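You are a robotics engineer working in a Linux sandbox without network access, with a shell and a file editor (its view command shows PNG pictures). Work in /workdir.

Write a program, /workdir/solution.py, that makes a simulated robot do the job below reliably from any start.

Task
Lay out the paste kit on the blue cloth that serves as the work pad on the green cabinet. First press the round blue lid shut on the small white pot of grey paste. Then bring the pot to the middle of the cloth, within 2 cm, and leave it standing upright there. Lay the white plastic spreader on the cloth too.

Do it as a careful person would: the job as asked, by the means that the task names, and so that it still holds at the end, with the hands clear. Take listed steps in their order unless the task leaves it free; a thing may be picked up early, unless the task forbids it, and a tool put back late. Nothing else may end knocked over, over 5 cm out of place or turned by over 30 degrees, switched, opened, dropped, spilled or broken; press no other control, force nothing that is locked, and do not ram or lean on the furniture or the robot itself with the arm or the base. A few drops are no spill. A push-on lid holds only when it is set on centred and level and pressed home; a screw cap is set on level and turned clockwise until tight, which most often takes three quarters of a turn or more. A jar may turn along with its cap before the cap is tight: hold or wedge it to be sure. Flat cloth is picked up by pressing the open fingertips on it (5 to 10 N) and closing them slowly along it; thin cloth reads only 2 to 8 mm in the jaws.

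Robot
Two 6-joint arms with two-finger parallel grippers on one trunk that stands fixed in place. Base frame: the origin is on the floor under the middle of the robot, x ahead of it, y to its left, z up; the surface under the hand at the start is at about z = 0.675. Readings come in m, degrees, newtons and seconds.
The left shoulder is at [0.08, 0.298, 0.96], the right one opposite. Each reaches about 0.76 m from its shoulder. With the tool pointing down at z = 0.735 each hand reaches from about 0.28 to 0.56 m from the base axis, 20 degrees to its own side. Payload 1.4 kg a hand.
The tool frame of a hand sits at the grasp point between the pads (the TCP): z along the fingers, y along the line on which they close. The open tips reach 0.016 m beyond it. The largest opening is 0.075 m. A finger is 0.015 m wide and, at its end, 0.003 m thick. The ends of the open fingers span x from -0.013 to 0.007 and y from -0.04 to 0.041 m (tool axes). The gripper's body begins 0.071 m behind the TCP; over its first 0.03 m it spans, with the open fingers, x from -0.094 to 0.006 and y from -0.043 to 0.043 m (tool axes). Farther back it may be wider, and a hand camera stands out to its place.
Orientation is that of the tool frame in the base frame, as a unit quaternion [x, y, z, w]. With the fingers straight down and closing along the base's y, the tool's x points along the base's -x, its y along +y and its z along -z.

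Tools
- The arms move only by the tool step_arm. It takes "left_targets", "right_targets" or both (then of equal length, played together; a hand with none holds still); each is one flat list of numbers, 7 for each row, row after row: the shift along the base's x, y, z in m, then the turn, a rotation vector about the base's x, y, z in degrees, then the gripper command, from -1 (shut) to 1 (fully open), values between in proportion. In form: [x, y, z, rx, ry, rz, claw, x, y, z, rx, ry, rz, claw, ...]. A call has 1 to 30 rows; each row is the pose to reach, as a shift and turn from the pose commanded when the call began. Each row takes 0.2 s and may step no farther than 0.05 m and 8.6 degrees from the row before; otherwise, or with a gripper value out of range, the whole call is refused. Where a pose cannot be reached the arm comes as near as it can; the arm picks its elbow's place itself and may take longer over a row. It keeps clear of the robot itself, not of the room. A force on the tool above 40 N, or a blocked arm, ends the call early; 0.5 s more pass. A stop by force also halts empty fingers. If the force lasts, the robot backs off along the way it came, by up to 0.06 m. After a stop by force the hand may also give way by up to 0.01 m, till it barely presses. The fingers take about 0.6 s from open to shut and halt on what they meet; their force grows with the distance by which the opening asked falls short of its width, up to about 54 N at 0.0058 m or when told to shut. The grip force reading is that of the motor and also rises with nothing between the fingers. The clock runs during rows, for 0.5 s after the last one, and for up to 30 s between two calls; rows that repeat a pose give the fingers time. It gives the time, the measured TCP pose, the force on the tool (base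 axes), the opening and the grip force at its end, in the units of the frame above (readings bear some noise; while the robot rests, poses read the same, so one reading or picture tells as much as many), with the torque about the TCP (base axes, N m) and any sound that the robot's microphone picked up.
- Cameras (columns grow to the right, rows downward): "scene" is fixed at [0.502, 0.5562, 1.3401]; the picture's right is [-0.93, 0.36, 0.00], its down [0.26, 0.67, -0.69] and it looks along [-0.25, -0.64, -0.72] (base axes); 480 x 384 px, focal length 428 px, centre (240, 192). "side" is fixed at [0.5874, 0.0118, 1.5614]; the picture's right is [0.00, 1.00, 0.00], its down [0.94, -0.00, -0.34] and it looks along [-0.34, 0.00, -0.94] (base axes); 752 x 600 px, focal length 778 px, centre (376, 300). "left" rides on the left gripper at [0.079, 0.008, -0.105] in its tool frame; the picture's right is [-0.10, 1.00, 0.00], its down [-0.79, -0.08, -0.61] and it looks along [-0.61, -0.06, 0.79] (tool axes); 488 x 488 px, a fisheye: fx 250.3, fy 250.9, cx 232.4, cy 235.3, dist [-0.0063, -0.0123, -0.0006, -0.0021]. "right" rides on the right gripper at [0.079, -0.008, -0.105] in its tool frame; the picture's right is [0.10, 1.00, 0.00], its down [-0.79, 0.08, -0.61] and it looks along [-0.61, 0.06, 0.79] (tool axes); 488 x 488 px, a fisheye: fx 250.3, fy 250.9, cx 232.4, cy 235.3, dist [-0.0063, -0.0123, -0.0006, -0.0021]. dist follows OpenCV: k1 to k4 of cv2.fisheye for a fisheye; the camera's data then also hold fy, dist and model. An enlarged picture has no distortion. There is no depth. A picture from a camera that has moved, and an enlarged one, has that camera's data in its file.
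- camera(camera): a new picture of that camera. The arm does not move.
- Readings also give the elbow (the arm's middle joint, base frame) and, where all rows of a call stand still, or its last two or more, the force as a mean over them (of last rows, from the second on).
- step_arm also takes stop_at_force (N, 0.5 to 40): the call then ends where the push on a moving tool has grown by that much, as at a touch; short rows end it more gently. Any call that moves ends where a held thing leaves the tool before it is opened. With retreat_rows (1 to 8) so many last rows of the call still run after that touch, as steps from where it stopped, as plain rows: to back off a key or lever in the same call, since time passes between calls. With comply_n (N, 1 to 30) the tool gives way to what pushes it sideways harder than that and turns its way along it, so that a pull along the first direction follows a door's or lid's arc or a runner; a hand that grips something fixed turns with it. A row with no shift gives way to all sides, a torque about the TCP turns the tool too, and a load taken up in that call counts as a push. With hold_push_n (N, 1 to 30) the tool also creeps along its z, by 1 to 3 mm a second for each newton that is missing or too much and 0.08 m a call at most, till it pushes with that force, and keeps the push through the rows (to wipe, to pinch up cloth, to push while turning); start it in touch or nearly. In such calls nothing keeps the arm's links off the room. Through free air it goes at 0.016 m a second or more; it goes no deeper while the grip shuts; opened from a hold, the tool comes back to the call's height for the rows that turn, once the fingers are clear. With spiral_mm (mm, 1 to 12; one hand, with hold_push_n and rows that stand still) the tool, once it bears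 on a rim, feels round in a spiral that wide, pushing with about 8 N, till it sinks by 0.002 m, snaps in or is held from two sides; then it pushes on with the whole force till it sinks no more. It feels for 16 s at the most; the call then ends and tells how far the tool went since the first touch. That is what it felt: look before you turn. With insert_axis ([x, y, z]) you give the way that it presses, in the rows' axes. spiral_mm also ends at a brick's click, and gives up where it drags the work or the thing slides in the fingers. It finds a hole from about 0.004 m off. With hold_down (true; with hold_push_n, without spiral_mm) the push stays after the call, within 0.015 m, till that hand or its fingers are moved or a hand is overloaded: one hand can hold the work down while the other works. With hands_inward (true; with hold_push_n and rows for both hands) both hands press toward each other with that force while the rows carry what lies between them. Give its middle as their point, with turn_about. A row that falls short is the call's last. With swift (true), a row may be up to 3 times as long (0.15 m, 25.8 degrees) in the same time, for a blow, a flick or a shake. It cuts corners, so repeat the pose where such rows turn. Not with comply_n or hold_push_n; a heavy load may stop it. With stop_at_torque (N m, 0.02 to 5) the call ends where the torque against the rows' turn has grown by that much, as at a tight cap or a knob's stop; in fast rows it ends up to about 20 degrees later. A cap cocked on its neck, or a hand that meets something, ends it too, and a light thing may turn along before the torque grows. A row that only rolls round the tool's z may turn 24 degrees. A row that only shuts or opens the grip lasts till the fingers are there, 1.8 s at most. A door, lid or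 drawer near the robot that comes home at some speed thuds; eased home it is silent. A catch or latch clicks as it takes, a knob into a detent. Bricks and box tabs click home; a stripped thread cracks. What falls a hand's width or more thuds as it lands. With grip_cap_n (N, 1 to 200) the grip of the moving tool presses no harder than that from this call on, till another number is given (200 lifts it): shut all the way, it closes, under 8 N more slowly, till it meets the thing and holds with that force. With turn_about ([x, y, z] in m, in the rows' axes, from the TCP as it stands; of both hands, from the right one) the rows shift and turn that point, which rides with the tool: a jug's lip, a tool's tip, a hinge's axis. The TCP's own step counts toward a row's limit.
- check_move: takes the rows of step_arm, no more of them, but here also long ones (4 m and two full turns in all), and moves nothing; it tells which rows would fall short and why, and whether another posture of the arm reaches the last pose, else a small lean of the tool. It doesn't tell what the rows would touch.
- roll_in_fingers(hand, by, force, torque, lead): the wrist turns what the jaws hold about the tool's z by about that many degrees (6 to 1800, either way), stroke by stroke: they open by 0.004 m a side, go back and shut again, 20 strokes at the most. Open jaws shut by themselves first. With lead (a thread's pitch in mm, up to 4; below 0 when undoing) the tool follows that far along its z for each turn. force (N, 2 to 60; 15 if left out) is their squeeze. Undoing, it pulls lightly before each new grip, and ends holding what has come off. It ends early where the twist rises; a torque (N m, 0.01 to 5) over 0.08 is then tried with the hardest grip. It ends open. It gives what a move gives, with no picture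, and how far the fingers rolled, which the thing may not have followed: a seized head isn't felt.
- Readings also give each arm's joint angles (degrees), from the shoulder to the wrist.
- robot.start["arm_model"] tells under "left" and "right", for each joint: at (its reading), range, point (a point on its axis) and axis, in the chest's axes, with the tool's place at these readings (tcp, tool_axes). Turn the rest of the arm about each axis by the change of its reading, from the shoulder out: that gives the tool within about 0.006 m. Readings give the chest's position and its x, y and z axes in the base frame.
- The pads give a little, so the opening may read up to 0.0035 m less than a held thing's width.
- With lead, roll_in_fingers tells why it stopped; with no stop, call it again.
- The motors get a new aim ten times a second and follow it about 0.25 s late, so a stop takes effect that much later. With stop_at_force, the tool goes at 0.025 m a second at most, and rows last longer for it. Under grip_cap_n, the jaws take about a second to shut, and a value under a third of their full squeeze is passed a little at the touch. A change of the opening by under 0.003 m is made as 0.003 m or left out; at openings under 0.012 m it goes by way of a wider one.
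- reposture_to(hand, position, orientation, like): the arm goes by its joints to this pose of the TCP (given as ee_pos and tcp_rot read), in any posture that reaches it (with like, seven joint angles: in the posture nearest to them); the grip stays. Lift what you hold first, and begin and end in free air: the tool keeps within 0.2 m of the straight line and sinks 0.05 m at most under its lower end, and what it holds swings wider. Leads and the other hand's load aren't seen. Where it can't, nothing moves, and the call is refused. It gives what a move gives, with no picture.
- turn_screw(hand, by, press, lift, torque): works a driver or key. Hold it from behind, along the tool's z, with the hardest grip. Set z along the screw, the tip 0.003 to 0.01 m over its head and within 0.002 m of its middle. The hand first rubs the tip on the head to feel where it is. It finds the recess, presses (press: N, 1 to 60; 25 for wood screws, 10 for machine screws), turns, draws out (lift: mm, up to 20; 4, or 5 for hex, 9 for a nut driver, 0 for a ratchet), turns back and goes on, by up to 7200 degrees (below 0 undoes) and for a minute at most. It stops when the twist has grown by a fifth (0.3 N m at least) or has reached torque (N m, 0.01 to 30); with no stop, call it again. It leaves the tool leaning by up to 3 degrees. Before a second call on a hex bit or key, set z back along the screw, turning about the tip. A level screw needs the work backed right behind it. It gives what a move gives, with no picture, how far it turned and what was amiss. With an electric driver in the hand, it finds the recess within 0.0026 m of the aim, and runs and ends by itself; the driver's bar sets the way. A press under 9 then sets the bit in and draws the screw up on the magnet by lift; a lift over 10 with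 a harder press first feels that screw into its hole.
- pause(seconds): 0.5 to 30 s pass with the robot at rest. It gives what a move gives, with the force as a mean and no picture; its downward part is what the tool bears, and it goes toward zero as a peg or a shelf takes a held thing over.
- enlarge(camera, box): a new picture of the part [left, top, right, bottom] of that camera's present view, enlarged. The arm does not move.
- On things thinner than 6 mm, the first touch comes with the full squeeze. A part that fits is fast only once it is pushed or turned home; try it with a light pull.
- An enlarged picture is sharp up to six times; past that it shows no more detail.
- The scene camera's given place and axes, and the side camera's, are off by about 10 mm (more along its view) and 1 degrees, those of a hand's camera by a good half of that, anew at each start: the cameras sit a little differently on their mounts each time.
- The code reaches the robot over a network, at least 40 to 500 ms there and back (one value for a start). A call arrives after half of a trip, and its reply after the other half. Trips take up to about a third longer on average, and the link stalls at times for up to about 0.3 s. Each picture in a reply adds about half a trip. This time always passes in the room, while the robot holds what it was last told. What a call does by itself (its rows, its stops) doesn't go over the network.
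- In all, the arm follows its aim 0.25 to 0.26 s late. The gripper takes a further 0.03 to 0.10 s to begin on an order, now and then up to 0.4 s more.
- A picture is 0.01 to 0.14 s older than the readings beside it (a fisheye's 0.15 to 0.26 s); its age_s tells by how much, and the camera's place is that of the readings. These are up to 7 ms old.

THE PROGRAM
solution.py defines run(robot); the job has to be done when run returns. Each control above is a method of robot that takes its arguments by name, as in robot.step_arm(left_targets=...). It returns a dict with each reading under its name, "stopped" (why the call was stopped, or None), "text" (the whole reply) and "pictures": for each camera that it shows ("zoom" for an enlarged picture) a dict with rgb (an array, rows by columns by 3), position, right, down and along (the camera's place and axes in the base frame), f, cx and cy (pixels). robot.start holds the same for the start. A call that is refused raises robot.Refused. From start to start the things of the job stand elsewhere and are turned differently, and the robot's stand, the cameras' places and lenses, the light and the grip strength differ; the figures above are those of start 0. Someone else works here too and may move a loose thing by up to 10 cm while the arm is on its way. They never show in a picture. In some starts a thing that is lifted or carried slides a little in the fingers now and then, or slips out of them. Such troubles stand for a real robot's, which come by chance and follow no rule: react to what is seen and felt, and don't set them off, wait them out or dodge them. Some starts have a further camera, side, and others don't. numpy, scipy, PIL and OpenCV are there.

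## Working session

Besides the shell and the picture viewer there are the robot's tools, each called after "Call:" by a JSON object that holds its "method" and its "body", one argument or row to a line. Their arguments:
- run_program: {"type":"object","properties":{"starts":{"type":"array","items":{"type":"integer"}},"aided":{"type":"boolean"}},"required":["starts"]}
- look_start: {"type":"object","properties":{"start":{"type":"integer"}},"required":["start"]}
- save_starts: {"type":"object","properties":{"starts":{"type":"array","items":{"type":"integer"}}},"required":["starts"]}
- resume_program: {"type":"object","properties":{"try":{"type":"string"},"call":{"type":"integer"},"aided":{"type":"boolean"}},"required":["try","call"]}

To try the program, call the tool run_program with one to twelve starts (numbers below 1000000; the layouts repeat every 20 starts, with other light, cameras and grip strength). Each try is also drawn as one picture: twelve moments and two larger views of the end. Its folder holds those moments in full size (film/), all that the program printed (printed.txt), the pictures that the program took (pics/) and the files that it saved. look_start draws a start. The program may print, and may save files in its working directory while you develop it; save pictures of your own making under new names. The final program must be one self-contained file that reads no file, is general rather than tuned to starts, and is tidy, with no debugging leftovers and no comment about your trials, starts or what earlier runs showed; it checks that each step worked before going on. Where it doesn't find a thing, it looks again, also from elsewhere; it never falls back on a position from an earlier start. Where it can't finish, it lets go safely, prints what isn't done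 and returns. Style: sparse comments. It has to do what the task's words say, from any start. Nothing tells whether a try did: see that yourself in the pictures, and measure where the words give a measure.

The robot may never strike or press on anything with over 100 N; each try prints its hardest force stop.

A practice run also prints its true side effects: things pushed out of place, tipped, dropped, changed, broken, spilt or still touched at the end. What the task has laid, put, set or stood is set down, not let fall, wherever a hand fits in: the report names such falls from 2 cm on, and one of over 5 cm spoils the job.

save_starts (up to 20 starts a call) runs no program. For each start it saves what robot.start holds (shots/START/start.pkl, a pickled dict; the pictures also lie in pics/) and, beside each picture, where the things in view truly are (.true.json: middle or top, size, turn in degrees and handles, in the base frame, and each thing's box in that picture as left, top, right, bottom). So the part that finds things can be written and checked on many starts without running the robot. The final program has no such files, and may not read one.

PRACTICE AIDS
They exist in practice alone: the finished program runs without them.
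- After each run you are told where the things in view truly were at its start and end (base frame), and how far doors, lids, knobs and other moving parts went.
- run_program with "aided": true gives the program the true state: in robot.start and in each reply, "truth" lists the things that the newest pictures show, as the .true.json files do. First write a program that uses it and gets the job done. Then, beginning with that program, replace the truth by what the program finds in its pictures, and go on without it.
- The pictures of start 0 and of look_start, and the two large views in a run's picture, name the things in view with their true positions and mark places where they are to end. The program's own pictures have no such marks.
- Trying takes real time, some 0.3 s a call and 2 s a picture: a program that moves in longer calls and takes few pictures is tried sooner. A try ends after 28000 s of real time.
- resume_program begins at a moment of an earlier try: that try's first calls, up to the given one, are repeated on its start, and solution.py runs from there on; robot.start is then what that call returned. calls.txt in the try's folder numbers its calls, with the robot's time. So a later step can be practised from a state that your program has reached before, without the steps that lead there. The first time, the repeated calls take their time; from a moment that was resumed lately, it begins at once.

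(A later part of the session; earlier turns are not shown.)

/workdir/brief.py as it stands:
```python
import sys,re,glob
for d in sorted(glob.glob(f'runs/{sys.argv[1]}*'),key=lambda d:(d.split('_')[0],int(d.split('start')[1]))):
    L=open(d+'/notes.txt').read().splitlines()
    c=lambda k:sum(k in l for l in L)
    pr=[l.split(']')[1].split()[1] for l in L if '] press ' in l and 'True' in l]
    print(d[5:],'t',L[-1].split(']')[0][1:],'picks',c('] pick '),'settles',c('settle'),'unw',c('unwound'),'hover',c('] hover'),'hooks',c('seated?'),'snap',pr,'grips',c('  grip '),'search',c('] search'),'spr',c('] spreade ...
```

Call:
{"method": "run_program", "body": {
  "starts": [41,43,45,46,47,51,53,59,62,74],
  "aided": true
}}

```text
start 41: the program ran to its end; ended at 102 s after 67 calls; force stops 0; side effects: none; picture: runs/013_start41/film.png
truly, at the start (base frame, m): thermal paste pot middle [0.553, 0.172, 0.685], turned 99.0 degrees; microfibre cloth middle [0.501, -0.111, 0.678], its own corners [[0.336, 0.058, 0.678], [0.333, -0.265, 0.679], [0.656, -0.273, 0.678], [0.658, 0.05, 0.68]], 100% lying open; plastic paste spreader middle [0.362, 0.146, 0.678], turned -38.0 degrees; paste pot lid middle [0.49, 0.12, 0.68], turned -90.0 degrees; wireless card middle [0.73, -0.045, 0.761], turned -90.0 degrees; top second small parts cabinet drawer middle [0.765, -0.142, 0.923], slid to 0.0 (shut 0.0, open 0.125); top left small parts cabinet drawer middle [0.765, -0.045, 0.923], slid to 0.0 (shut 0.0, open 0.125); second second small parts cabinet drawer middle [0.765, -0.142, 0.85], slid to 0.0 (shut 0.0, open 0.125); second left small parts cabinet drawer middle [0.765, -0.045, 0.85], slid to 0.0 (shut 0.0, open 0.125)
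truly, at the end (base frame, m): thermal paste pot middle [0.497, -0.103, 0.69], turned 69.0 degrees; microfibre cloth middle [0.501, -0.111, 0.678], its own corners [[0.336, 0.058, 0.678], [0.333, -0.265, 0.679], [0.656, -0.273, 0.678], [0.658, 0.05, 0.68]], 100% lying open; plastic paste spreader middle [0.419, -0.124, 0.683], turned -52.0 degrees; paste pot lid middle [0.497, -0.103, 0.698], turned -111.0 degrees; top right small parts cabinet drawer middle [0.765, -0.336, 0.923], slid to 0.0 (shut 0.0, open 0.125); second right small parts cabinet drawer middle [0.765, -0.336, 0.85], slid to 0.0 (shut 0.0, open 0.125); top third small parts cabinet drawer middle [0.765, -0.239, 0.923], slid to 0.0 (shut 0.0, open 0.125)
truly, parts that move: top second small parts cabinet drawer slides from 0 (shut) to 125 (open) mm: 0 at the start, 0 to 0 on the way, 0 at the end; top left small parts cabinet drawer slides from 0 (shut) to 125 (open) mm: 0 at the start, 0 to 0 on the way, 0 at the end; second second small parts cabinet drawer slides from 0 (shut) to 125 (open) mm: 0 at the start, 0 to 0 on the way, 0 at the end; second left small parts cabinet drawer slides from 0 (shut) to 125 (open) mm: 0 at the start, 0 to 0 on the way, 0 at the end; top right small parts cabinet drawer slides from 0 (shut) to 125 (open) mm: 0 at the start, 0 to 0 on the way, 0 at the end; second right small parts cabinet drawer slides from 0 (shut) to 125 (open) mm: 0 at the start, 0 to 0 on the way, 0 at the end; charge button slides from 0 (shut) to 2 (open) mm: -0 at the start, -0 to -0 on the way, -0 at the end; third left small parts cabinet drawer slides from 0 (shut) to 125 (open) mm: 0 at the start, 0 to 0 on the way, 0 at the end
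Done.

start 43: the program ran to its end; ended at 104 s after 68 calls; force stops 0; side effects: none; picture: runs/013_start43/film.png
truly, at the start (base frame, m): thermal paste pot middle [0.534, 0.258, 0.685], turned -52.0 degrees; microfibre cloth middle [0.451, -0.061, 0.678], its own corners [[0.286, 0.108, 0.678], [0.283, -0.215, 0.679], [0.606, -0.223, 0.678], [0.608, 0.1, 0.68]], 100% lying open; plastic paste spreader middle [0.353, 0.166, 0.678], turned 101.0 degrees; laptop processor middle [0.676, -0.092, 0.761], turned -90.0 degrees; paste pot lid middle [0.44, 0.17, 0.68], turned -90.0 degrees; second second small parts cabinet drawer middle [0.715, -0.092, 0.85], slid to 0.0 (shut 0.0, open 0.125); wireless card middle [0.681, 0.005, 0.761], turned -90.0 degrees; top second small parts cabinet drawer middle [0.715, -0.092, 0.923], slid to 0.0 (shut 0.0, open 0.125); second third small parts cabinet drawer middle [0.715, -0.189, 0.85], slid to 0.0 (shut 0.0, open 0.125); third second small parts cabinet drawer middle [0.715, -0.092, 0.777], slid to 0.0 (shut 0.0, open 0.125); top third small parts cabinet drawer middle [0.715, -0.189, 0.923], slid to 0.0 (shut 0.0, open 0.125); second left small parts cabinet drawer middle [0.715, 0.005, 0.85], slid to 0.0 (shut 0.0, open 0.125); top left small parts cabinet drawer middle [0.715, 0.005, 0.923], slid to 0.0 (shut 0.0, open 0.125); laptop processor middle [0.716, -0.092, 0.761], turned -90.0 degrees; third third small parts cabinet drawer middle [0.715, -0.189, 0.777], slid to 0.0 (shut 0.0, open 0.125); third left small parts cabinet drawer middle [0.715, 0.005, 0.777], slid to 0.0 (shut 0.0, open 0.125)
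truly, at the end (base frame, m): thermal paste pot middle [0.451, -0.06, 0.69], turned -88.0 degrees; microfibre cloth middle [0.451, -0.061, 0.678], its own corners [[0.286, 0.108, 0.678], [0.283, -0.215, 0.679], [0.606, -0.223, 0.678], [0.608, 0.1, 0.68]], 100% lying open; plastic paste spreader middle [0.497, 0.009, 0.683], turned 149.0 degrees; paste pot lid middle [0.451, -0.06, 0.698], turned -114.0 degrees; top right small parts cabinet drawer middle [0.715, -0.286, 0.923], slid to 0.0 (shut 0.0, open 0.125); second right small parts cabinet drawer middle [0.715, -0.286, 0.85], slid to 0.0 (shut 0.0, open 0.125); copper heat sink middle [0.635, 0.241, 0.68], turned -90.0 degrees; top third small parts cabinet drawer middle [0.715, -0.189, 0.923], slid to 0.0 (shut 0.0, open 0.125); second third small parts cabinet drawer middle [0.715, -0.189, 0.85], slid to 0.0 (shut 0.0, open 0.125); third right small parts cabinet drawer middle [0.715, -0.286, 0.777], slid to 0.0 (shut 0.0, open 0.125); third third small parts cabinet drawer middle [0.715, -0.189, 0.777], slid to 0.0 (shut 0.0, open 0.125)
truly, parts that move: second second small parts cabinet drawer slides from 0 (shut) to 125 (open) mm: 0 at the start, 0 to 0 on the way, 0 at the end; top second small parts cabinet drawer slides from 0 (shut) to 125 (open) mm: 0 at the start, 0 to 0 on the way, 0 at the end; second third small parts cabinet drawer slides from 0 (shut) to 125 (open) mm: 0 at the start, 0 to 0 on the way, 0 at the end; third second small parts cabinet drawer slides from 0 (shut) to 125 (open) mm: 0 at the start, 0 to 0 on the way, 0 at the end; top third small parts cabinet drawer slides from 0 (shut) to 125 (open) mm: 0 at the start, 0 to 0 on the way, 0 at the end; second left small parts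 cabinet drawer slides from 0 (shut) to 125 (open) mm: 0 at the start, 0 to 0 on the way, 0 at the end; top left small parts cabinet drawer slides from 0 (shut) to 125 (open) mm: 0 at the start, 0 to 0 on the way, 0 at the end; third third small parts cabinet drawer slides from 0 (shut) to 125 (open) mm: 0 at the start, 0 to 0 on the way, 0 at the end
Done.

start 45: the program ran to its end; ended at 162 s after 78 calls; force stops 0; side effects: none; picture: runs/013_start45/film.png
truly, at the start (base frame, m): thermal paste pot middle [0.521, 0.257, 0.685], turned -67.0 degrees; microfibre cloth middle [0.451, -0.061, 0.678], its own corners [[0.286, 0.108, 0.678], [0.283, -0.215, 0.679], [0.606, -0.223, 0.678], [0.608, 0.1, 0.68]], 100% lying open; plastic paste spreader middle [0.352, 0.262, 0.678], turned -123.0 degrees; paste pot lid middle [0.44, 0.17, 0.68], turned -90.0 degrees; top second small parts cabinet drawer middle [0.715, -0.091, 0.923], slid to 0.0 (shut 0.0, open 0.125); laptop processor middle [0.677, -0.091, 0.761], turned -90.0 degrees; top left small parts cabinet drawer middle [0.715, 0.006, 0.923], slid to 0.0 (shut 0.0, open 0.125); second second small parts cabinet drawer middle [0.715, -0.091, 0.85], slid to 0.0 (shut 0.0, open 0.125); top third small parts cabinet drawer middle [0.715, -0.188, 0.923], slid to 0.0 (shut 0.0, open 0.125); second left small parts cabinet drawer middle [0.715, 0.006, 0.85], slid to 0.0 (shut 0.0, open 0.125); wireless card middle [0.681, 0.006, 0.761], turned -90.0 degrees; second third small parts cabinet drawer middle [0.715, -0.188, 0.85], slid to 0.0 (shut 0.0, open 0.125); third second small parts cabinet drawer middle [0.715, -0.091, 0.777], slid to 0.0 (shut 0.0, open 0.125); laptop processor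 middle [0.716, -0.091, 0.761], turned -90.0 degrees; third left small parts cabinet drawer middle [0.715, 0.006, 0.777], slid to 0.0 (shut 0.0, open 0.125); top right small parts cabinet drawer middle [0.715, -0.285, 0.923], slid to 0.0 (shut 0.0, open 0.125)
truly, at the end (base frame, m): thermal paste pot middle [0.453, -0.061, 0.69], turned -104.0 degrees; microfibre cloth middle [0.451, -0.061, 0.678], its own corners [[0.287, 0.109, 0.678], [0.283, -0.215, 0.679], [0.606, -0.223, 0.678], [0.608, 0.1, 0.68]], 100% lying open; plastic paste spreader middle [0.498, 0.009, 0.683], turned 147.0 degrees; paste pot lid middle [0.453, -0.061, 0.698], turned -114.0 degrees; top right small parts cabinet drawer middle [0.715, -0.285, 0.923], slid to 0.0 (shut 0.0, open 0.125); second right small parts cabinet drawer middle [0.715, -0.285, 0.85], slid to 0.0 (shut 0.0, open 0.125); copper heat sink middle [0.635, 0.241, 0.68], turned -90.0 degrees; top third small parts cabinet drawer middle [0.715, -0.188, 0.923], slid to 0.0 (shut 0.0, open 0.125); third right small parts cabinet drawer middle [0.715, -0.285, 0.777], slid to 0.0 (shut 0.0, open 0.125); third third small parts cabinet drawer middle [0.715, -0.188, 0.777], slid to 0.0 (shut 0.0, open 0.125)
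truly, parts that move: top second small parts cabinet drawer slides from 0 (shut) to 125 (open) mm: 0 at the start, 0 to 0 on the way, 0 at the end; top left small parts cabinet drawer slides from 0 (shut) to 125 (open) mm: 0 at the start, 0 to 0 on the way, 0 at the end; second second small parts cabinet drawer slides from 0 (shut) to 125 (open) mm: 0 at the start, 0 to 0 on the way, 0 at the end; top third small parts cabinet drawer slides from 0 (shut) to 125 (open) mm: 0 at the start, 0 to 0 on the way, 0 at the end; second left small parts cabinet drawer slides from 0 (shut) to 125 (open) mm: 0 at the start, 0 to 0 on the way, 0 at the end; second third small parts cabinet drawer slides from 0 (shut) to 125 (open) mm: 0 at the start, 0 to 0 on the way, 0 at the end; third second small parts cabinet drawer slides from 0 (shut) to 125 (open) mm: 0 at the start, 0 to 0 on the way, 0 at the end; third left small parts cabinet drawer slides from 0 (shut) to 125 (open) mm: 0 at the start, 0 to 0 on the way, 0 at the end
Done.

start 46: the program ran to its end; ended at 185 s after 112 calls; force stops 0; side effects: none; picture: runs/013_start46/film.png
truly, at the start (base frame, m): thermal paste pot middle [0.62, 0.179, 0.685], turned -65.0 degrees; microfibre cloth middle [0.551, -0.111, 0.678], its own corners [[0.386, 0.058, 0.678], [0.383, -0.265, 0.679], [0.706, -0.273, 0.678], [0.708, 0.05, 0.68]], 100% lying open; plastic paste spreader middle [0.418, 0.17, 0.678], turned -101.0 degrees; paste pot lid middle [0.54, 0.12, 0.68], turned -90.0 degrees; laptop processor middle [0.776, -0.142, 0.761], turned -90.0 degrees; top second small parts cabinet drawer middle [0.815, -0.142, 0.923], slid to 0.0 (shut 0.0, open 0.125); wireless card middle [0.78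, -0.045, 0.761], turned -90.0 degrees; second second small parts cabinet drawer middle [0.815, -0.142, 0.85], slid to 0.0 (shut 0.0, open 0.125); top left small parts cabinet drawer middle [0.815, -0.045, 0.923], slid to 0.0 (shut 0.0, open 0.125)
truly, at the end (base frame, m): thermal paste pot middle [0.548, -0.112, 0.69], turned -94.0 degrees; microfibre cloth middle [0.55, -0.111, 0.678], its own corners [[0.386, 0.058, 0.678], [0.383, -0.265, 0.679], [0.706, -0.273, 0.678], [0.708, 0.05, 0.68]], 100% lying open; plastic paste spreader middle [0.526, 0.004, 0.683], turned -31.0 degrees; paste pot lid middle [0.548, -0.112, 0.698], turned -110.0 degrees
truly, parts that move: top second small parts cabinet drawer slides from 0 (shut) to 125 (open) mm: 0 at the start, 0 to 0 on the way, 0 at the end; second second small parts cabinet drawer slides from 0 (shut) to 125 (open) mm: 0 at the start, 0 to 0 on the way, 0 at the end; top left small parts cabinet drawer slides from 0 (shut) to 125 (open) mm: 0 at the start, 0 to 0 on the way, 0 at the end; charge button slides from 0 (shut) to 2 (open) mm: -0 at the start, -0 to -0 on the way, -0 at the end; bottom left small parts cabinet drawer slides from 0 (shut) to 125 (open) mm: 0 at the start, 0 to 0 on the way, 0 at the end; third left small parts cabinet drawer slides from 0 (shut) to 125 (open) mm: 0 at the start, 0 to 0 on the way, 0 at the end; second left small parts cabinet drawer slides from 0 (shut) to 125 (open) mm: 0 at the start, 0 to 0 on the way, 0 at the end; bottom second small parts cabinet drawer slides from 0 (shut) to 125 (open) mm: 0 at the start, 0 to 0 on the way, 0 at the end
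Done.

start 47: the program ran to its end; ended at 120 s after 74 calls; force stops 0; side effects: none; picture: runs/013_start47/film.png
truly, at the start (base frame, m): thermal paste pot middle [0.519, 0.174, 0.685], turned -110.0 degrees; microfibre cloth middle [0.451, -0.111, 0.678], its own corners [[0.286, 0.058, 0.678], [0.283, -0.265, 0.679], [0.606, -0.273, 0.678], [0.608, 0.05, 0.68]], 100% lying open; plastic paste spreader middle [0.314, 0.151, 0.678], turned -152.0 degrees; paste pot lid middle [0.44, 0.12, 0.68], turned -90.0 degrees; laptop processor middle [0.676, -0.142, 0.761], turned -90.0 degrees; top second small parts cabinet drawer middle [0.715, -0.142, 0.923], slid to 0.0 (shut 0.0, open 0.125); second second small parts cabinet drawer middle [0.715, -0.142, 0.85], slid to 0.0 (shut 0.0, open 0.125); top third small parts cabinet drawer middle [0.715, -0.239, 0.923], slid to 0.0 (shut 0.0, open 0.125); top left small parts cabinet drawer middle [0.715, -0.045, 0.923], slid to 0.0 (shut 0.0, open 0.125); wireless card middle [0.68, -0.045, 0.761], turned -90.0 degrees; second third small parts cabinet drawer middle [0.715, -0.239, 0.85], slid to 0.0 (shut 0.0, open 0.125); second left small parts cabinet drawer middle [0.715, -0.045, 0.85], slid to 0.0 (shut 0.0, open 0.125); third second small parts cabinet drawer middle [0.715, -0.142, 0.777], slid to 0.0 (shut 0.0, open 0.125); laptop processor middle [0.716, -0.142, 0.761], turned -90.0 degrees; third third small parts cabinet drawer middle [0.715, -0.239, 0.777], slid to 0.0 (shut 0.0, open 0.125); third left small parts cabinet drawer middle [0.715, -0.045, 0.777], slid to 0.0 (shut 0.0, open 0.125)
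truly, at the end (base frame, m): thermal paste pot middle [0.45, -0.109, 0.69], turned -142.0 degrees; microfibre cloth middle [0.45, -0.111, 0.678], its own corners [[0.286, 0.058, 0.678], [0.283, -0.265, 0.679], [0.606, -0.273, 0.678], [0.607, 0.049, 0.68]], 100% lying open; plastic paste spreader middle [0.496, -0.045, 0.683], turned 140.0 degrees; paste pot lid middle [0.45, -0.109, 0.698], turned -111.0 degrees; top right small parts cabinet drawer middle [0.715, -0.336, 0.923], slid to 0.0 (shut 0.0, open 0.125); second right small parts cabinet drawer middle [0.715, -0.336, 0.85], slid to 0.0 (shut 0.0, open 0.125); top third small parts cabinet drawer middle [0.715, -0.239, 0.923], slid to 0.0 (shut 0.0, open 0.125); second third small parts cabinet drawer middle [0.715, -0.239, 0.85], slid to 0.0 (shut 0.0, open 0.125); third right small parts cabinet drawer middle [0.715, -0.336, 0.777], slid to 0.0 (shut 0.0, open 0.125); copper heat sink middle [0.635, 0.191, 0.68], turned -90.0 degrees; third third small parts cabinet drawer middle [0.715, -0.239, 0.777], slid to 0.0 (shut 0.0, open 0.125); top second small parts cabinet drawer middle [0.715, -0.142, 0.923], slid to 0.0 (shut 0.0, open 0.125); second second small parts cabinet drawer middle [0.715, -0.142, 0.85], slid to 0.0 (shut 0.0, open 0.125)
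truly, parts that move: top second small parts cabinet drawer slides from 0 (shut) to 125 (open) mm: 0 at the start, 0 to 0 on the way, 0 at the end; second second small parts cabinet drawer slides from 0 (shut) to 125 (open) mm: 0 at the start, 0 to 0 on the way, 0 at the end; top third small parts cabinet drawer slides from 0 (shut) to 125 (open) mm: 0 at the start, 0 to 0 on the way, 0 at the end; top left small parts cabinet drawer slides from 0 (shut) to 125 (open) mm: 0 at the start, 0 to 0 on the way, 0 at the end; second third small parts cabinet drawer slides from 0 (shut) to 125 (open) mm: 0 at the start, 0 to 0 on the way, 0 at the end; second left small parts cabinet drawer slides from 0 (shut) to 125 (open) mm: 0 at the start, 0 to 0 on the way, 0 at the end; third second small parts cabinet drawer slides from 0 (shut) to 125 (open) mm: 0 at the start, 0 to 0 on the way, 0 at the end; third third small parts cabinet drawer slides from 0 (shut) to 125 (open) mm: 0 at the start, 0 to 0 on the way, 0 at the end
Done.

start 51: the program ran to its end; ended at 131 s after 89 calls; force stops 0; side effects: none; picture: runs/013_start51/film.png
truly, at the start (base frame, m): thermal paste pot middle [0.568, 0.16, 0.685], turned 49.0 degrees; microfibre cloth middle [0.501, -0.111, 0.678], its own corners [[0.336, 0.058, 0.678], [0.333, -0.265, 0.679], [0.656, -0.273, 0.678], [0.658, 0.05, 0.68]], 100% lying open; plastic paste spreader middle [0.395, 0.166, 0.678], turned -110.0 degrees; paste pot lid middle [0.49, 0.12, 0.68], turned -90.0 degrees; copper heat sink middle [0.685, 0.191, 0.68], turned -90.0 degrees; laptop processor middle [0.726, -0.142, 0.761], turned -90.0 degrees; top left small parts cabinet drawer middle [0.765, -0.045, 0.923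], slid to 0.0 (shut 0.0, open 0.125); second left small parts cabinet drawer middle [0.765, -0.045, 0.85], slid to 0.0 (shut 0.0, open 0.125); top second small parts cabinet drawer middle [0.765, -0.142, 0.923], slid to 0.0 (shut 0.0, open 0.125); second second small parts cabinet drawer middle [0.765, -0.142, 0.85], slid to 0.0 (shut 0.0, open 0.125)
truly, at the end (base frame, m): thermal paste pot middle [0.501, -0.105, 0.69], turned 20.0 degrees; microfibre cloth middle [0.501, -0.111, 0.678], its own corners [[0.336, 0.058, 0.678], [0.333, -0.265, 0.679], [0.656, -0.273, 0.678], [0.658, 0.05, 0.68]], 100% lying open; plastic paste spreader middle [0.503, -0.02, 0.683], turned -37.0 degrees; paste pot lid middle [0.501, -0.105, 0.698], turned -111.0 degrees; top right small parts cabinet drawer middle [0.765, -0.336, 0.923], slid to 0.0 (shut 0.0, open 0.125); second right small parts cabinet drawer middle [0.765, -0.336, 0.85], slid to 0.0 (shut 0.0, open 0.125)
truly, parts that move: top left small parts cabinet drawer slides from 0 (shut) to 125 (open) mm: 0 at the start, 0 to 0 on the way, 0 at the end; second left small parts cabinet drawer slides from 0 (shut) to 125 (open) mm: 0 at the start, 0 to 0 on the way, 0 at the end; top second small parts cabinet drawer slides from 0 (shut) to 125 (open) mm: 0 at the start, 0 to 0 on the way, 0 at the end; second second small parts cabinet drawer slides from 0 (shut) to 125 (open) mm: 0 at the start, 0 to 0 on the way, 0 at the end; top right small parts cabinet drawer slides from 0 (shut) to 125 (open) mm: 0 at the start, 0 to 0 on the way, 0 at the end; charge button slides from 0 (shut) to 2 (open) mm: -0 at the start, -0 to -0 on the way, -0 at the end; bottom left small parts cabinet drawer slides from 0 (shut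) to 125 (open) mm: 0 at the start, 0 to 0 on the way, 0 at the end; third left small parts cabinet drawer slides from 0 (shut) to 125 (open) mm: 0 at the start, 0 to 0 on the way, 0 at the end
Done.

start 53: the program ran to its end; ended at 141 s after 95 calls; force stops 0; side effects: none; picture: runs/013_start53/film.png
truly, at the start (base frame, m): thermal paste pot middle [0.624, 0.207, 0.685], turned 126.0 degrees; microfibre cloth middle [0.551, -0.111, 0.678], its own corners [[0.386, 0.058, 0.678], [0.383, -0.265, 0.679], [0.706, -0.273, 0.678], [0.708, 0.05, 0.68]], 100% lying open; plastic paste spreader middle [0.469, 0.191, 0.678], turned -80.0 degrees; paste pot lid middle [0.54, 0.12, 0.68], turned -90.0 degrees
truly, at the end (base frame, m): thermal paste pot middle [0.552, -0.106, 0.69], turned 96.0 degrees; microfibre cloth middle [0.551, -0.111, 0.678], its own corners [[0.388, 0.059, 0.678], [0.383, -0.265, 0.679], [0.706, -0.273, 0.678], [0.708, 0.05, 0.68]], 100% lying open; plastic paste spreader middle [0.527, 0.003, 0.683], turned -34.0 degrees; paste pot lid middle [0.552, -0.106, 0.698], turned -111.0 degrees
truly, parts that move: charge button slides from 0 (shut) to 2 (open) mm: -0 at the start, -0 to -0 on the way, -0 at the end; third left small parts cabinet drawer slides from 0 (shut) to 125 (open) mm: 0 at the start, 0 to 0 on the way, 0 at the end; bottom left small parts cabinet drawer slides from 0 (shut) to 125 (open) mm: 0 at the start, 0 to 0 on the way, 0 at the end; second left small parts cabinet drawer slides from 0 (shut) to 125 (open) mm: 0 at the start, 0 to 0 on the way, 0 at the end; top left small parts cabinet drawer slides from 0 (shut) to 125 (open) mm: 0 at the start, 0 to 0 on the way, 0 at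 the end; third second small parts cabinet drawer slides from 0 (shut) to 125 (open) mm: 0 at the start, 0 to 0 on the way, 0 at the end; bottom second small parts cabinet drawer slides from 0 (shut) to 125 (open) mm: 0 at the start, 0 to 0 on the way, 0 at the end; green cabinet left door turns from 0 (shut) to 100 (open) degrees: 0 at the start, 0 to 0 on the way, 0 at the end
Done.

start 59: the program ran to its end; ended at 132 s after 86 calls; force stops 0; side effects: none; picture: runs/013_start59/film.png
truly, at the start (base frame, m): thermal paste pot middle [0.367, 0.199, 0.685], turned 66.0 degrees; microfibre cloth middle [0.451, -0.111, 0.678], its own corners [[0.286, 0.058, 0.678], [0.283, -0.265, 0.679], [0.606, -0.273, 0.678], [0.608, 0.05, 0.68]], 100% lying open; plastic paste spreader middle [0.329, 0.141, 0.678], turned -173.0 degrees; paste pot lid middle [0.44, 0.12, 0.68], turned -90.0 degrees; laptop processor middle [0.676, -0.142, 0.761], turned -90.0 degrees; top left small parts cabinet drawer middle [0.715, -0.045, 0.923], slid to 0.0 (shut 0.0, open 0.125); wireless card middle [0.68, -0.045, 0.761], turned -90.0 degrees; copper heat sink middle [0.635, 0.191, 0.68], turned -90.0 degrees; top second small parts cabinet drawer middle [0.715, -0.142, 0.923], slid to 0.0 (shut 0.0, open 0.125); second left small parts cabinet drawer middle [0.715, -0.045, 0.85], slid to 0.0 (shut 0.0, open 0.125); second second small parts cabinet drawer middle [0.715, -0.142, 0.85], slid to 0.0 (shut 0.0, open 0.125); top third small parts cabinet drawer middle [0.715, -0.239, 0.923], slid to 0.0 (shut 0.0, open 0.125); third left small parts cabinet drawer middle [0.715, -0.045, 0.777], slid to 0.0 (shut 0.0, open 0.125); third second small parts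 cabinet drawer middle [0.715, -0.142, 0.777], slid to 0.0 (shut 0.0, open 0.125); second third small parts cabinet drawer middle [0.715, -0.239, 0.85], slid to 0.0 (shut 0.0, open 0.125); wireless card middle [0.716, -0.045, 0.761], turned -90.0 degrees
truly, at the end (base frame, m): thermal paste pot middle [0.454, -0.109, 0.69], turned 39.0 degrees; microfibre cloth middle [0.451, -0.111, 0.678], its own corners [[0.288, 0.059, 0.678], [0.283, -0.265, 0.679], [0.606, -0.273, 0.678], [0.607, 0.05, 0.681]], 100% lying open; plastic paste spreader middle [0.506, -0.035, 0.683], turned 144.0 degrees; paste pot lid middle [0.454, -0.109, 0.698], turned -111.0 degrees; top right small parts cabinet drawer middle [0.715, -0.336, 0.923], slid to 0.0 (shut 0.0, open 0.125); second right small parts cabinet drawer middle [0.715, -0.336, 0.85], slid to 0.0 (shut 0.0, open 0.125); top third small parts cabinet drawer middle [0.715, -0.239, 0.923], slid to 0.0 (shut 0.0, open 0.125); second third small parts cabinet drawer middle [0.715, -0.239, 0.85], slid to 0.0 (shut 0.0, open 0.125); third right small parts cabinet drawer middle [0.715, -0.336, 0.777], slid to 0.0 (shut 0.0, open 0.125); copper heat sink middle [0.635, 0.191, 0.68], turned -90.0 degrees; third third small parts cabinet drawer middle [0.715, -0.239, 0.777], slid to 0.0 (shut 0.0, open 0.125); laptop processor middle [0.676, -0.142, 0.761], turned -90.0 degrees; top second small parts cabinet drawer middle [0.715, -0.142, 0.923], slid to 0.0 (shut 0.0, open 0.125); second second small parts cabinet drawer middle [0.715, -0.142, 0.85], slid to 0.0 (shut 0.0, open 0.125)
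truly, parts that move: top left small parts cabinet drawer slides from 0 (shut) to 125 (open) mm: 0 at the start, 0 to 0 on the way, 0 at the end; top second small parts cabinet drawer slides from 0 (shut) to 125 (open) mm: 0 at the start, 0 to 0 on the way, 0 at the end; second left small parts cabinet drawer slides from 0 (shut) to 125 (open) mm: 0 at the start, 0 to 0 on the way, 0 at the end; second second small parts cabinet drawer slides from 0 (shut) to 125 (open) mm: 0 at the start, 0 to 0 on the way, 0 at the end; top third small parts cabinet drawer slides from 0 (shut) to 125 (open) mm: 0 at the start, 0 to 0 on the way, 0 at the end; third left small parts cabinet drawer slides from 0 (shut) to 125 (open) mm: 0 at the start, 0 to 0 on the way, 0 at the end; third second small parts cabinet drawer slides from 0 (shut) to 125 (open) mm: 0 at the start, 0 to 0 on the way, 0 at the end; second third small parts cabinet drawer slides from 0 (shut) to 125 (open) mm: 0 at the start, 0 to 0 on the way, 0 at the end
Done.

start 62: the program ran to its end; ended at 120 s after 71 calls; force stops 0; side effects: none; picture: runs/013_start62/film.png
truly, at the start (base frame, m): thermal paste pot middle [0.478, 0.239, 0.685], turned -167.0 degrees; microfibre cloth middle [0.451, -0.061, 0.678], its own corners [[0.286, 0.108, 0.678], [0.283, -0.215, 0.679], [0.606, -0.223, 0.678], [0.608, 0.1, 0.68]], 100% lying open; plastic paste spreader middle [0.312, 0.257, 0.678], turned -127.0 degrees; paste pot lid middle [0.44, 0.17, 0.68], turned -90.0 degrees; copper heat sink middle [0.635, 0.241, 0.68], turned -90.0 degrees; laptop processor middle [0.676, -0.092, 0.761], turned -90.0 degrees; top second small parts cabinet drawer middle [0.715, -0.092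, 0.923], slid to 0.0 (shut 0.0, open 0.125); wireless card middle [0.681, 0.005, 0.761], turned -90.0 degrees; top left small parts cabinet drawer middle [0.715, 0.005, 0.923], slid to 0.0 (shut 0.0, open 0.125); second second small parts cabinet drawer middle [0.715, -0.092, 0.85], slid to 0.0 (shut 0.0, open 0.125); second left small parts cabinet drawer middle [0.715, 0.005, 0.85], slid to 0.0 (shut 0.0, open 0.125); top third small parts cabinet drawer middle [0.715, -0.189, 0.923], slid to 0.0 (shut 0.0, open 0.125); third second small parts cabinet drawer middle [0.715, -0.092, 0.777], slid to 0.0 (shut 0.0, open 0.125); second third small parts cabinet drawer middle [0.715, -0.189, 0.85], slid to 0.0 (shut 0.0, open 0.125); third left small parts cabinet drawer middle [0.715, 0.005, 0.777], slid to 0.0 (shut 0.0, open 0.125); charge button middle [0.715, 0.195, 0.707], slid to -0.0 (shut 0.0, open 0.002)
truly, at the end (base frame, m): thermal paste pot middle [0.454, -0.062, 0.69], turned 160.0 degrees; microfibre cloth middle [0.451, -0.061, 0.678], its own corners [[0.288, 0.109, 0.678], [0.283, -0.215, 0.679], [0.606, -0.223, 0.678], [0.607, 0.1, 0.68]], 100% lying open; plastic paste spreader middle [0.494, 0.009, 0.683], turned 145.0 degrees; paste pot lid middle [0.454, -0.062, 0.698], turned -114.0 degrees; top right small parts cabinet drawer middle [0.715, -0.286, 0.923], slid to 0.0 (shut 0.0, open 0.125); second right small parts cabinet drawer middle [0.715, -0.286, 0.85], slid to 0.0 (shut 0.0, open 0.125); copper heat sink middle [0.635, 0.241, 0.68], turned -90.0 degrees; top third small parts cabinet drawer middle [0.715, -0.189, 0.923], slid to 0.0 (shut 0.0, open 0.125); second third small parts cabinet drawer middle [0.715, -0.189, 0.85], slid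 to 0.0 (shut 0.0, open 0.125); third right small parts cabinet drawer middle [0.715, -0.286, 0.777], slid to 0.0 (shut 0.0, open 0.125); third third small parts cabinet drawer middle [0.715, -0.189, 0.777], slid to 0.0 (shut 0.0, open 0.125)
truly, parts that move: top second small parts cabinet drawer slides from 0 (shut) to 125 (open) mm: 0 at the start, 0 to 0 on the way, 0 at the end; top left small parts cabinet drawer slides from 0 (shut) to 125 (open) mm: 0 at the start, 0 to 0 on the way, 0 at the end; second second small parts cabinet drawer slides from 0 (shut) to 125 (open) mm: 0 at the start, 0 to 0 on the way, 0 at the end; second left small parts cabinet drawer slides from 0 (shut) to 125 (open) mm: 0 at the start, 0 to 0 on the way, 0 at the end; top third small parts cabinet drawer slides from 0 (shut) to 125 (open) mm: 0 at the start, 0 to 0 on the way, 0 at the end; third second small parts cabinet drawer slides from 0 (shut) to 125 (open) mm: 0 at the start, 0 to 0 on the way, 0 at the end; second third small parts cabinet drawer slides from 0 (shut) to 125 (open) mm: 0 at the start, 0 to 0 on the way, 0 at the end; third left small parts cabinet drawer slides from 0 (shut) to 125 (open) mm: 0 at the start, 0 to 0 on the way, 0 at the end
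Done.

start 74: the program ran to its end; ended at 128 s after 73 calls; force stops 0; side effects: none; picture: runs/013_start74/film.png
truly, at the start (base frame, m): thermal paste pot middle [0.427, 0.219, 0.685], turned 34.0 degrees; microfibre cloth middle [0.451, -0.111, 0.678], its own corners [[0.286, 0.058, 0.678], [0.283, -0.265, 0.679], [0.606, -0.273, 0.678], [0.608, 0.05, 0.68]], 100% lying open; plastic paste spreader middle [0.307, 0.128, 0.678], turned -115.0 degrees; paste pot lid middle [0.44, 0.12, 0.68], turned -90.0 degrees; laptop processor middle [0.677, -0.141, 0.761], turned -90.0 degrees; wireless card middle [0.681, -0.044, 0.761], turned -90.0 degrees; top second small parts cabinet drawer middle [0.715, -0.141, 0.923], slid to 0.0 (shut 0.0, open 0.125); second second small parts cabinet drawer middle [0.715, -0.141, 0.85], slid to 0.0 (shut 0.0, open 0.125); top left small parts cabinet drawer middle [0.715, -0.044, 0.923], slid to 0.0 (shut 0.0, open 0.125); second left small parts cabinet drawer middle [0.715, -0.044, 0.85], slid to 0.0 (shut 0.0, open 0.125); third second small parts cabinet drawer middle [0.715, -0.141, 0.777], slid to 0.0 (shut 0.0, open 0.125); copper heat sink middle [0.635, 0.191, 0.68], turned -90.0 degrees; third left small parts cabinet drawer middle [0.715, -0.044, 0.777], slid to 0.0 (shut 0.0, open 0.125); top third small parts cabinet drawer middle [0.715, -0.238, 0.923], slid to 0.0 (shut 0.0, open 0.125); second third small parts cabinet drawer middle [0.715, -0.238, 0.85], slid to 0.0 (shut 0.0, open 0.125); laptop processor middle [0.716, -0.141, 0.761], turned -90.0 degrees
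truly, at the end (base frame, m): thermal paste pot middle [0.456, -0.109, 0.69], turned 1.0 degrees; microfibre cloth middle [0.45, -0.111, 0.678], its own corners [[0.286, 0.059, 0.678], [0.283, -0.265, 0.679], [0.606, -0.273, 0.678], [0.607, 0.049, 0.68]], 100% lying open; plastic paste spreader middle [0.498, -0.036, 0.683], turned -39.0 degrees; paste pot lid middle [0.456, -0.109, 0.698], turned -110.0 degrees; top right small parts cabinet drawer middle [0.715, -0.335, 0.923], slid to 0.0 (shut 0.0, open 0.125); second right small parts cabinet drawer middle [0.715, -0.335, 0.85], slid to 0.0 (shut 0.0, open 0.125); second third small parts cabinet drawer middle [0.715, -0.238, 0.85], slid to 0.0 (shut 0.0, open 0.125); copper heat sink middle [0.635, 0.191, 0.68], turned -90.0 degrees; third right small parts cabinet drawer middle [0.715, -0.335, 0.777], slid to 0.0 (shut 0.0, open 0.125); third third small parts cabinet drawer middle [0.715, -0.238, 0.777], slid to 0.0 (shut 0.0, open 0.125); top second small parts cabinet drawer middle [0.715, -0.141, 0.923], slid to 0.0 (shut 0.0, open 0.125); second second small parts cabinet drawer middle [0.715, -0.141, 0.85], slid to 0.0 (shut 0.0, open 0.125)
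truly, parts that move: top second small parts cabinet drawer slides from 0 (shut) to 125 (open) mm: 0 at the start, 0 to 0 on the way, 0 at the end; second second small parts cabinet drawer slides from 0 (shut) to 125 (open) mm: 0 at the start, 0 to 0 on the way, 0 at the end; top left small parts cabinet drawer slides from 0 (shut) to 125 (open) mm: 0 at the start, 0 to 0 on the way, 0 at the end; second left small parts cabinet drawer slides from 0 (shut) to 125 (open) mm: 0 at the start, 0 to 0 on the way, 0 at the end; third second small parts cabinet drawer slides from 0 (shut) to 125 (open) mm: 0 at the start, 0 to 0 on the way, 0 at the end; third left small parts cabinet drawer slides from 0 (shut) to 125 (open) mm: 0 at the start, 0 to 0 on the way, 0 at the end; top third small parts cabinet drawer slides from 0 (shut) to 125 (open) mm: 0 at the start, 0 to 0 on the way, 0 at the end; second third small parts cabinet drawer slides from 0 (shut) to 125 (open) mm: 0 at the start, 0 to 0 on the way, 0 at the end
Done.
```

```bash
cd /workdir && python3 brief.py 013; grep -h "hook level\|seated?" runs/013_*/notes.txt | cut -c1-170; grep -h "  grasp" runs/013_*/notes.txt | awk '{print}' | python3 -c "
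import sys,re,numpy as np
for l in sys.stdin:
    b=re.findall(r'\[([^\]]*)\]',l)
    v=np.array(b[1].split(),float);a=np.array(b[2].split(),float);s=np.array(b[3].split(),float)
    if np.linalg.norm(v)>2.5 or np.linalg.norm(a)>4 or s.max()<0.62: print(l.strip())
"
```

```text
013_start41 t 67 102.0 picks 2 settles 10 unw 0 hover 2 hooks 1 snap ['12'] grips 2 search 3 spr 2 surv 6 notips 1 TROUBLE [] []
013_start43 t 68 103.6 picks 2 settles 8 unw 0 hover 2 hooks 1 snap ['12'] grips 2 search 3 spr 2 surv 6 notips 0 TROUBLE [] []
013_start45 t 78 159.9 picks 2 settles 12 unw 0 hover 2 hooks 1 snap ['12'] grips 2 search 4 spr 3 surv 6 notips 0 TROUBLE [] []
013_start46 t 112 184.4 picks 4 settles 20 unw 0 hover 4 hooks 2 snap ['12'] grips 3 search 3 spr 2 surv 8 notips 2 TROUBLE [] []
013_start47 t 74 119.5 picks 2 settles 9 unw 0 hover 2 hooks 1 snap ['9'] grips 2 search 4 spr 3 surv 6 notips 0 TROUBLE [] []
013_start51 t 89 130.3 picks 2 settles 19 unw 0 hover 4 hooks 2 snap ['9'] grips 2 search 3 spr 2 surv 6 notips 0 TROUBLE [] []
013_start53 t 95 141.0 picks 4 settles 16 unw 0 hover 2 hooks 1 snap ['9'] grips 3 search 3 spr 2 surv 8 notips 1 TROUBLE [] []
013_start59 t 86 131.4 picks 2 settles 17 unw 2 hover 3 hooks 1 snap ['9'] grips 2 search 4 spr 3 surv 6 notips 0 TROUBLE [] []
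013_start62 t 71 119.0 picks 2 settles 10 unw 0 hover 3 hooks 1 snap ['9'] grips 2 search 3 spr 2 surv 6 notips 0 TROUBLE [] []
013_start74 t 73 127.0 picks 2 settles 13 unw 0 hover 2 hooks 1 snap ['9'] grips 2 search 3 spr 3 surv 6 notips 2 TROUBLE [] []
[19 30.8] hook level 9.03 [ 1.3  0.6 -0.6] | true lid-pot [ 1  0 15] tilt 1 0 pot [0.562, 0.169, 0.685]
[21 32.0] seated? [ 1.5 -0.5 13.3] 0.958 [0.191 0.045] | true lid-pot [ 1  0 14] tilt 1 0 pot [0.562, 0.169, 0.685] False
[20 31.5] hook level 11 [-0.764 -0.038  0.372] | true lid-pot [ 1  0 14] tilt 0 0 pot [0.542, 0.257, 0.685]
[22 32.7] seated? [ 1.4 -0.3 12.8] 0.833 [0.491 0.171] | true lid-pot [ 1  0 14] tilt 0 0 pot [0.542, 0.257, 0.685] False
[21 43.9] hook level 8.66 [ 1.1  0.2 -1. ] | true lid-pot [ 1  0 15] tilt 1 0 pot [0.531, 0.257, 0.685]
[23 45.5] seated? [ 1.6 -0.3 12.9] 0.854 [0.038 0.253] | true lid-pot [ 1  0 14] tilt 1 0 pot [0.531, 0.257, 0.685] False
[21 36.3] hook level 4.59 [ 6.3 -1.4  0.4] | true lid-pot [ 3  1 21] tilt 2 0 pot [0.63, 0.177, 0.685]
[23 37.7] seated? [ 3.9  0.4 19.6] 1 [-1.1  0.4] | true lid-pot [ 3  1 20] tilt 2 0 pot [0.63, 0.177, 0.685] False
[34 56.9] hook level 2.59 [ 2.5 -1.  -5.6] | true lid-pot [ 0  0 15] tilt 1 0 pot [0.639, 0.175, 0.685]
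[36 58.3] seated? [ 1.7 -0.4 13.4] 1 [-0.422  0.016] | true lid-pot [ 0  0 14] tilt 1 0 pot [0.639, 0.175, 0.685] False
[19 31.4] hook level 8.8 [ 2.  -1.2 -1.5] | true lid-pot [ 1  0 15] tilt 1 0 pot [0.529, 0.17, 0.685]
[21 32.6] seated? [ 1.6 -0.5 12.9] 0.875 [-0.428 -0.028] | true lid-pot [ 1  0 14] tilt 1 0 pot [0.529, 0.17, 0.685] False
[21 32.1] hook level 5.4 [ 3.3 -1.8 -1.1] | true lid-pot [ 0  1 20] tilt 1 0 pot [0.579, 0.157, 0.685]
[23 33.2] seated? [ 1.6  0.5 19. ] 1 [-0.323  0.036] | true lid-pot [ 0  1 20] tilt 1 0 pot [0.579, 0.157, 0.685] False
[36 51.9] hook level 3.4 [ 2.1 -0.6 -6.3] | true lid-pot [ 1  0 15] tilt 1 0 pot [0.587, 0.154, 0.685]
[38 53.0] seated? [ 1.5 -0.4 13.3] 0.917 [0.111 0.051] | true lid-pot [ 1  0 14] tilt 1 0 pot [0.587, 0.154, 0.685] False
[22 34.0] hook level 9.69 [ 3.8 -1.7  0.7] | true lid-pot [ 1 -1 15] tilt 2 0 pot [0.636, 0.206, 0.685]
[24 35.2] seated? [ 1.6 -0.4 13.6] 1 [-0.672  0.026] | true lid-pot [ 1 -1 14] tilt 1 0 pot [0.636, 0.206, 0.685] False
[26 39.5] hook level 13.3 [ 2.3 -0.9  4. ] | true lid-pot [ 0 -1 14] tilt 1 0 pot [0.379, 0.195, 0.685]
[28 41.0] seated? [ 2.7 -0.9 12.3] 0.958 [-0.5    0.344] | true lid-pot [ 0 -1 14] tilt 1 0 pot [0.379, 0.195, 0.685] False
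[21 35.7] hook level 11.8 [ 0.4 -0.2  1.8] | true lid-pot [ 0  0 14] tilt 0 0 pot [0.554, 0.16, 0.685]
[23 37.1] seated? [ 1.7 -0.5 12.6] 0.854 [-0.138 -0.082] | true lid-pot [ 0  0 14] tilt 0 0 pot [0.554, 0.16, 0.685] False
[21 37.5] hook level 9.21 [ 0.9 -0.3 -1.4] | true lid-pot [ 0 -1 14] tilt 1 0 pot [0.436, 0.217, 0.685]
[23 38.9] seated? [ 1.9 -0.6 12.7] 0.917 [0.294 0.122] | true lid-pot [ 0 -1 14] tilt 1 0 pot [0.436, 0.217, 0.685] False
[30 61.4]   grasp [-0.192  0.331 -0.203] [ 0.486 -0.922 -0.016] [0.614 0.614]
[65 106.5]   grasp [0.8 0.5 1.1] [ 0.341  0.349 -0.003] [0.6 0.6]
[52 76.9]   grasp [-1.3 -0.4 -0.5] [ 0.367  0.922 -0.001] [0.607 0.607]
[29 47.9]   grasp [-0.007  0.069 -0.622] [ 0.668 -0.835 -0.011] [0.55 0.55]
```

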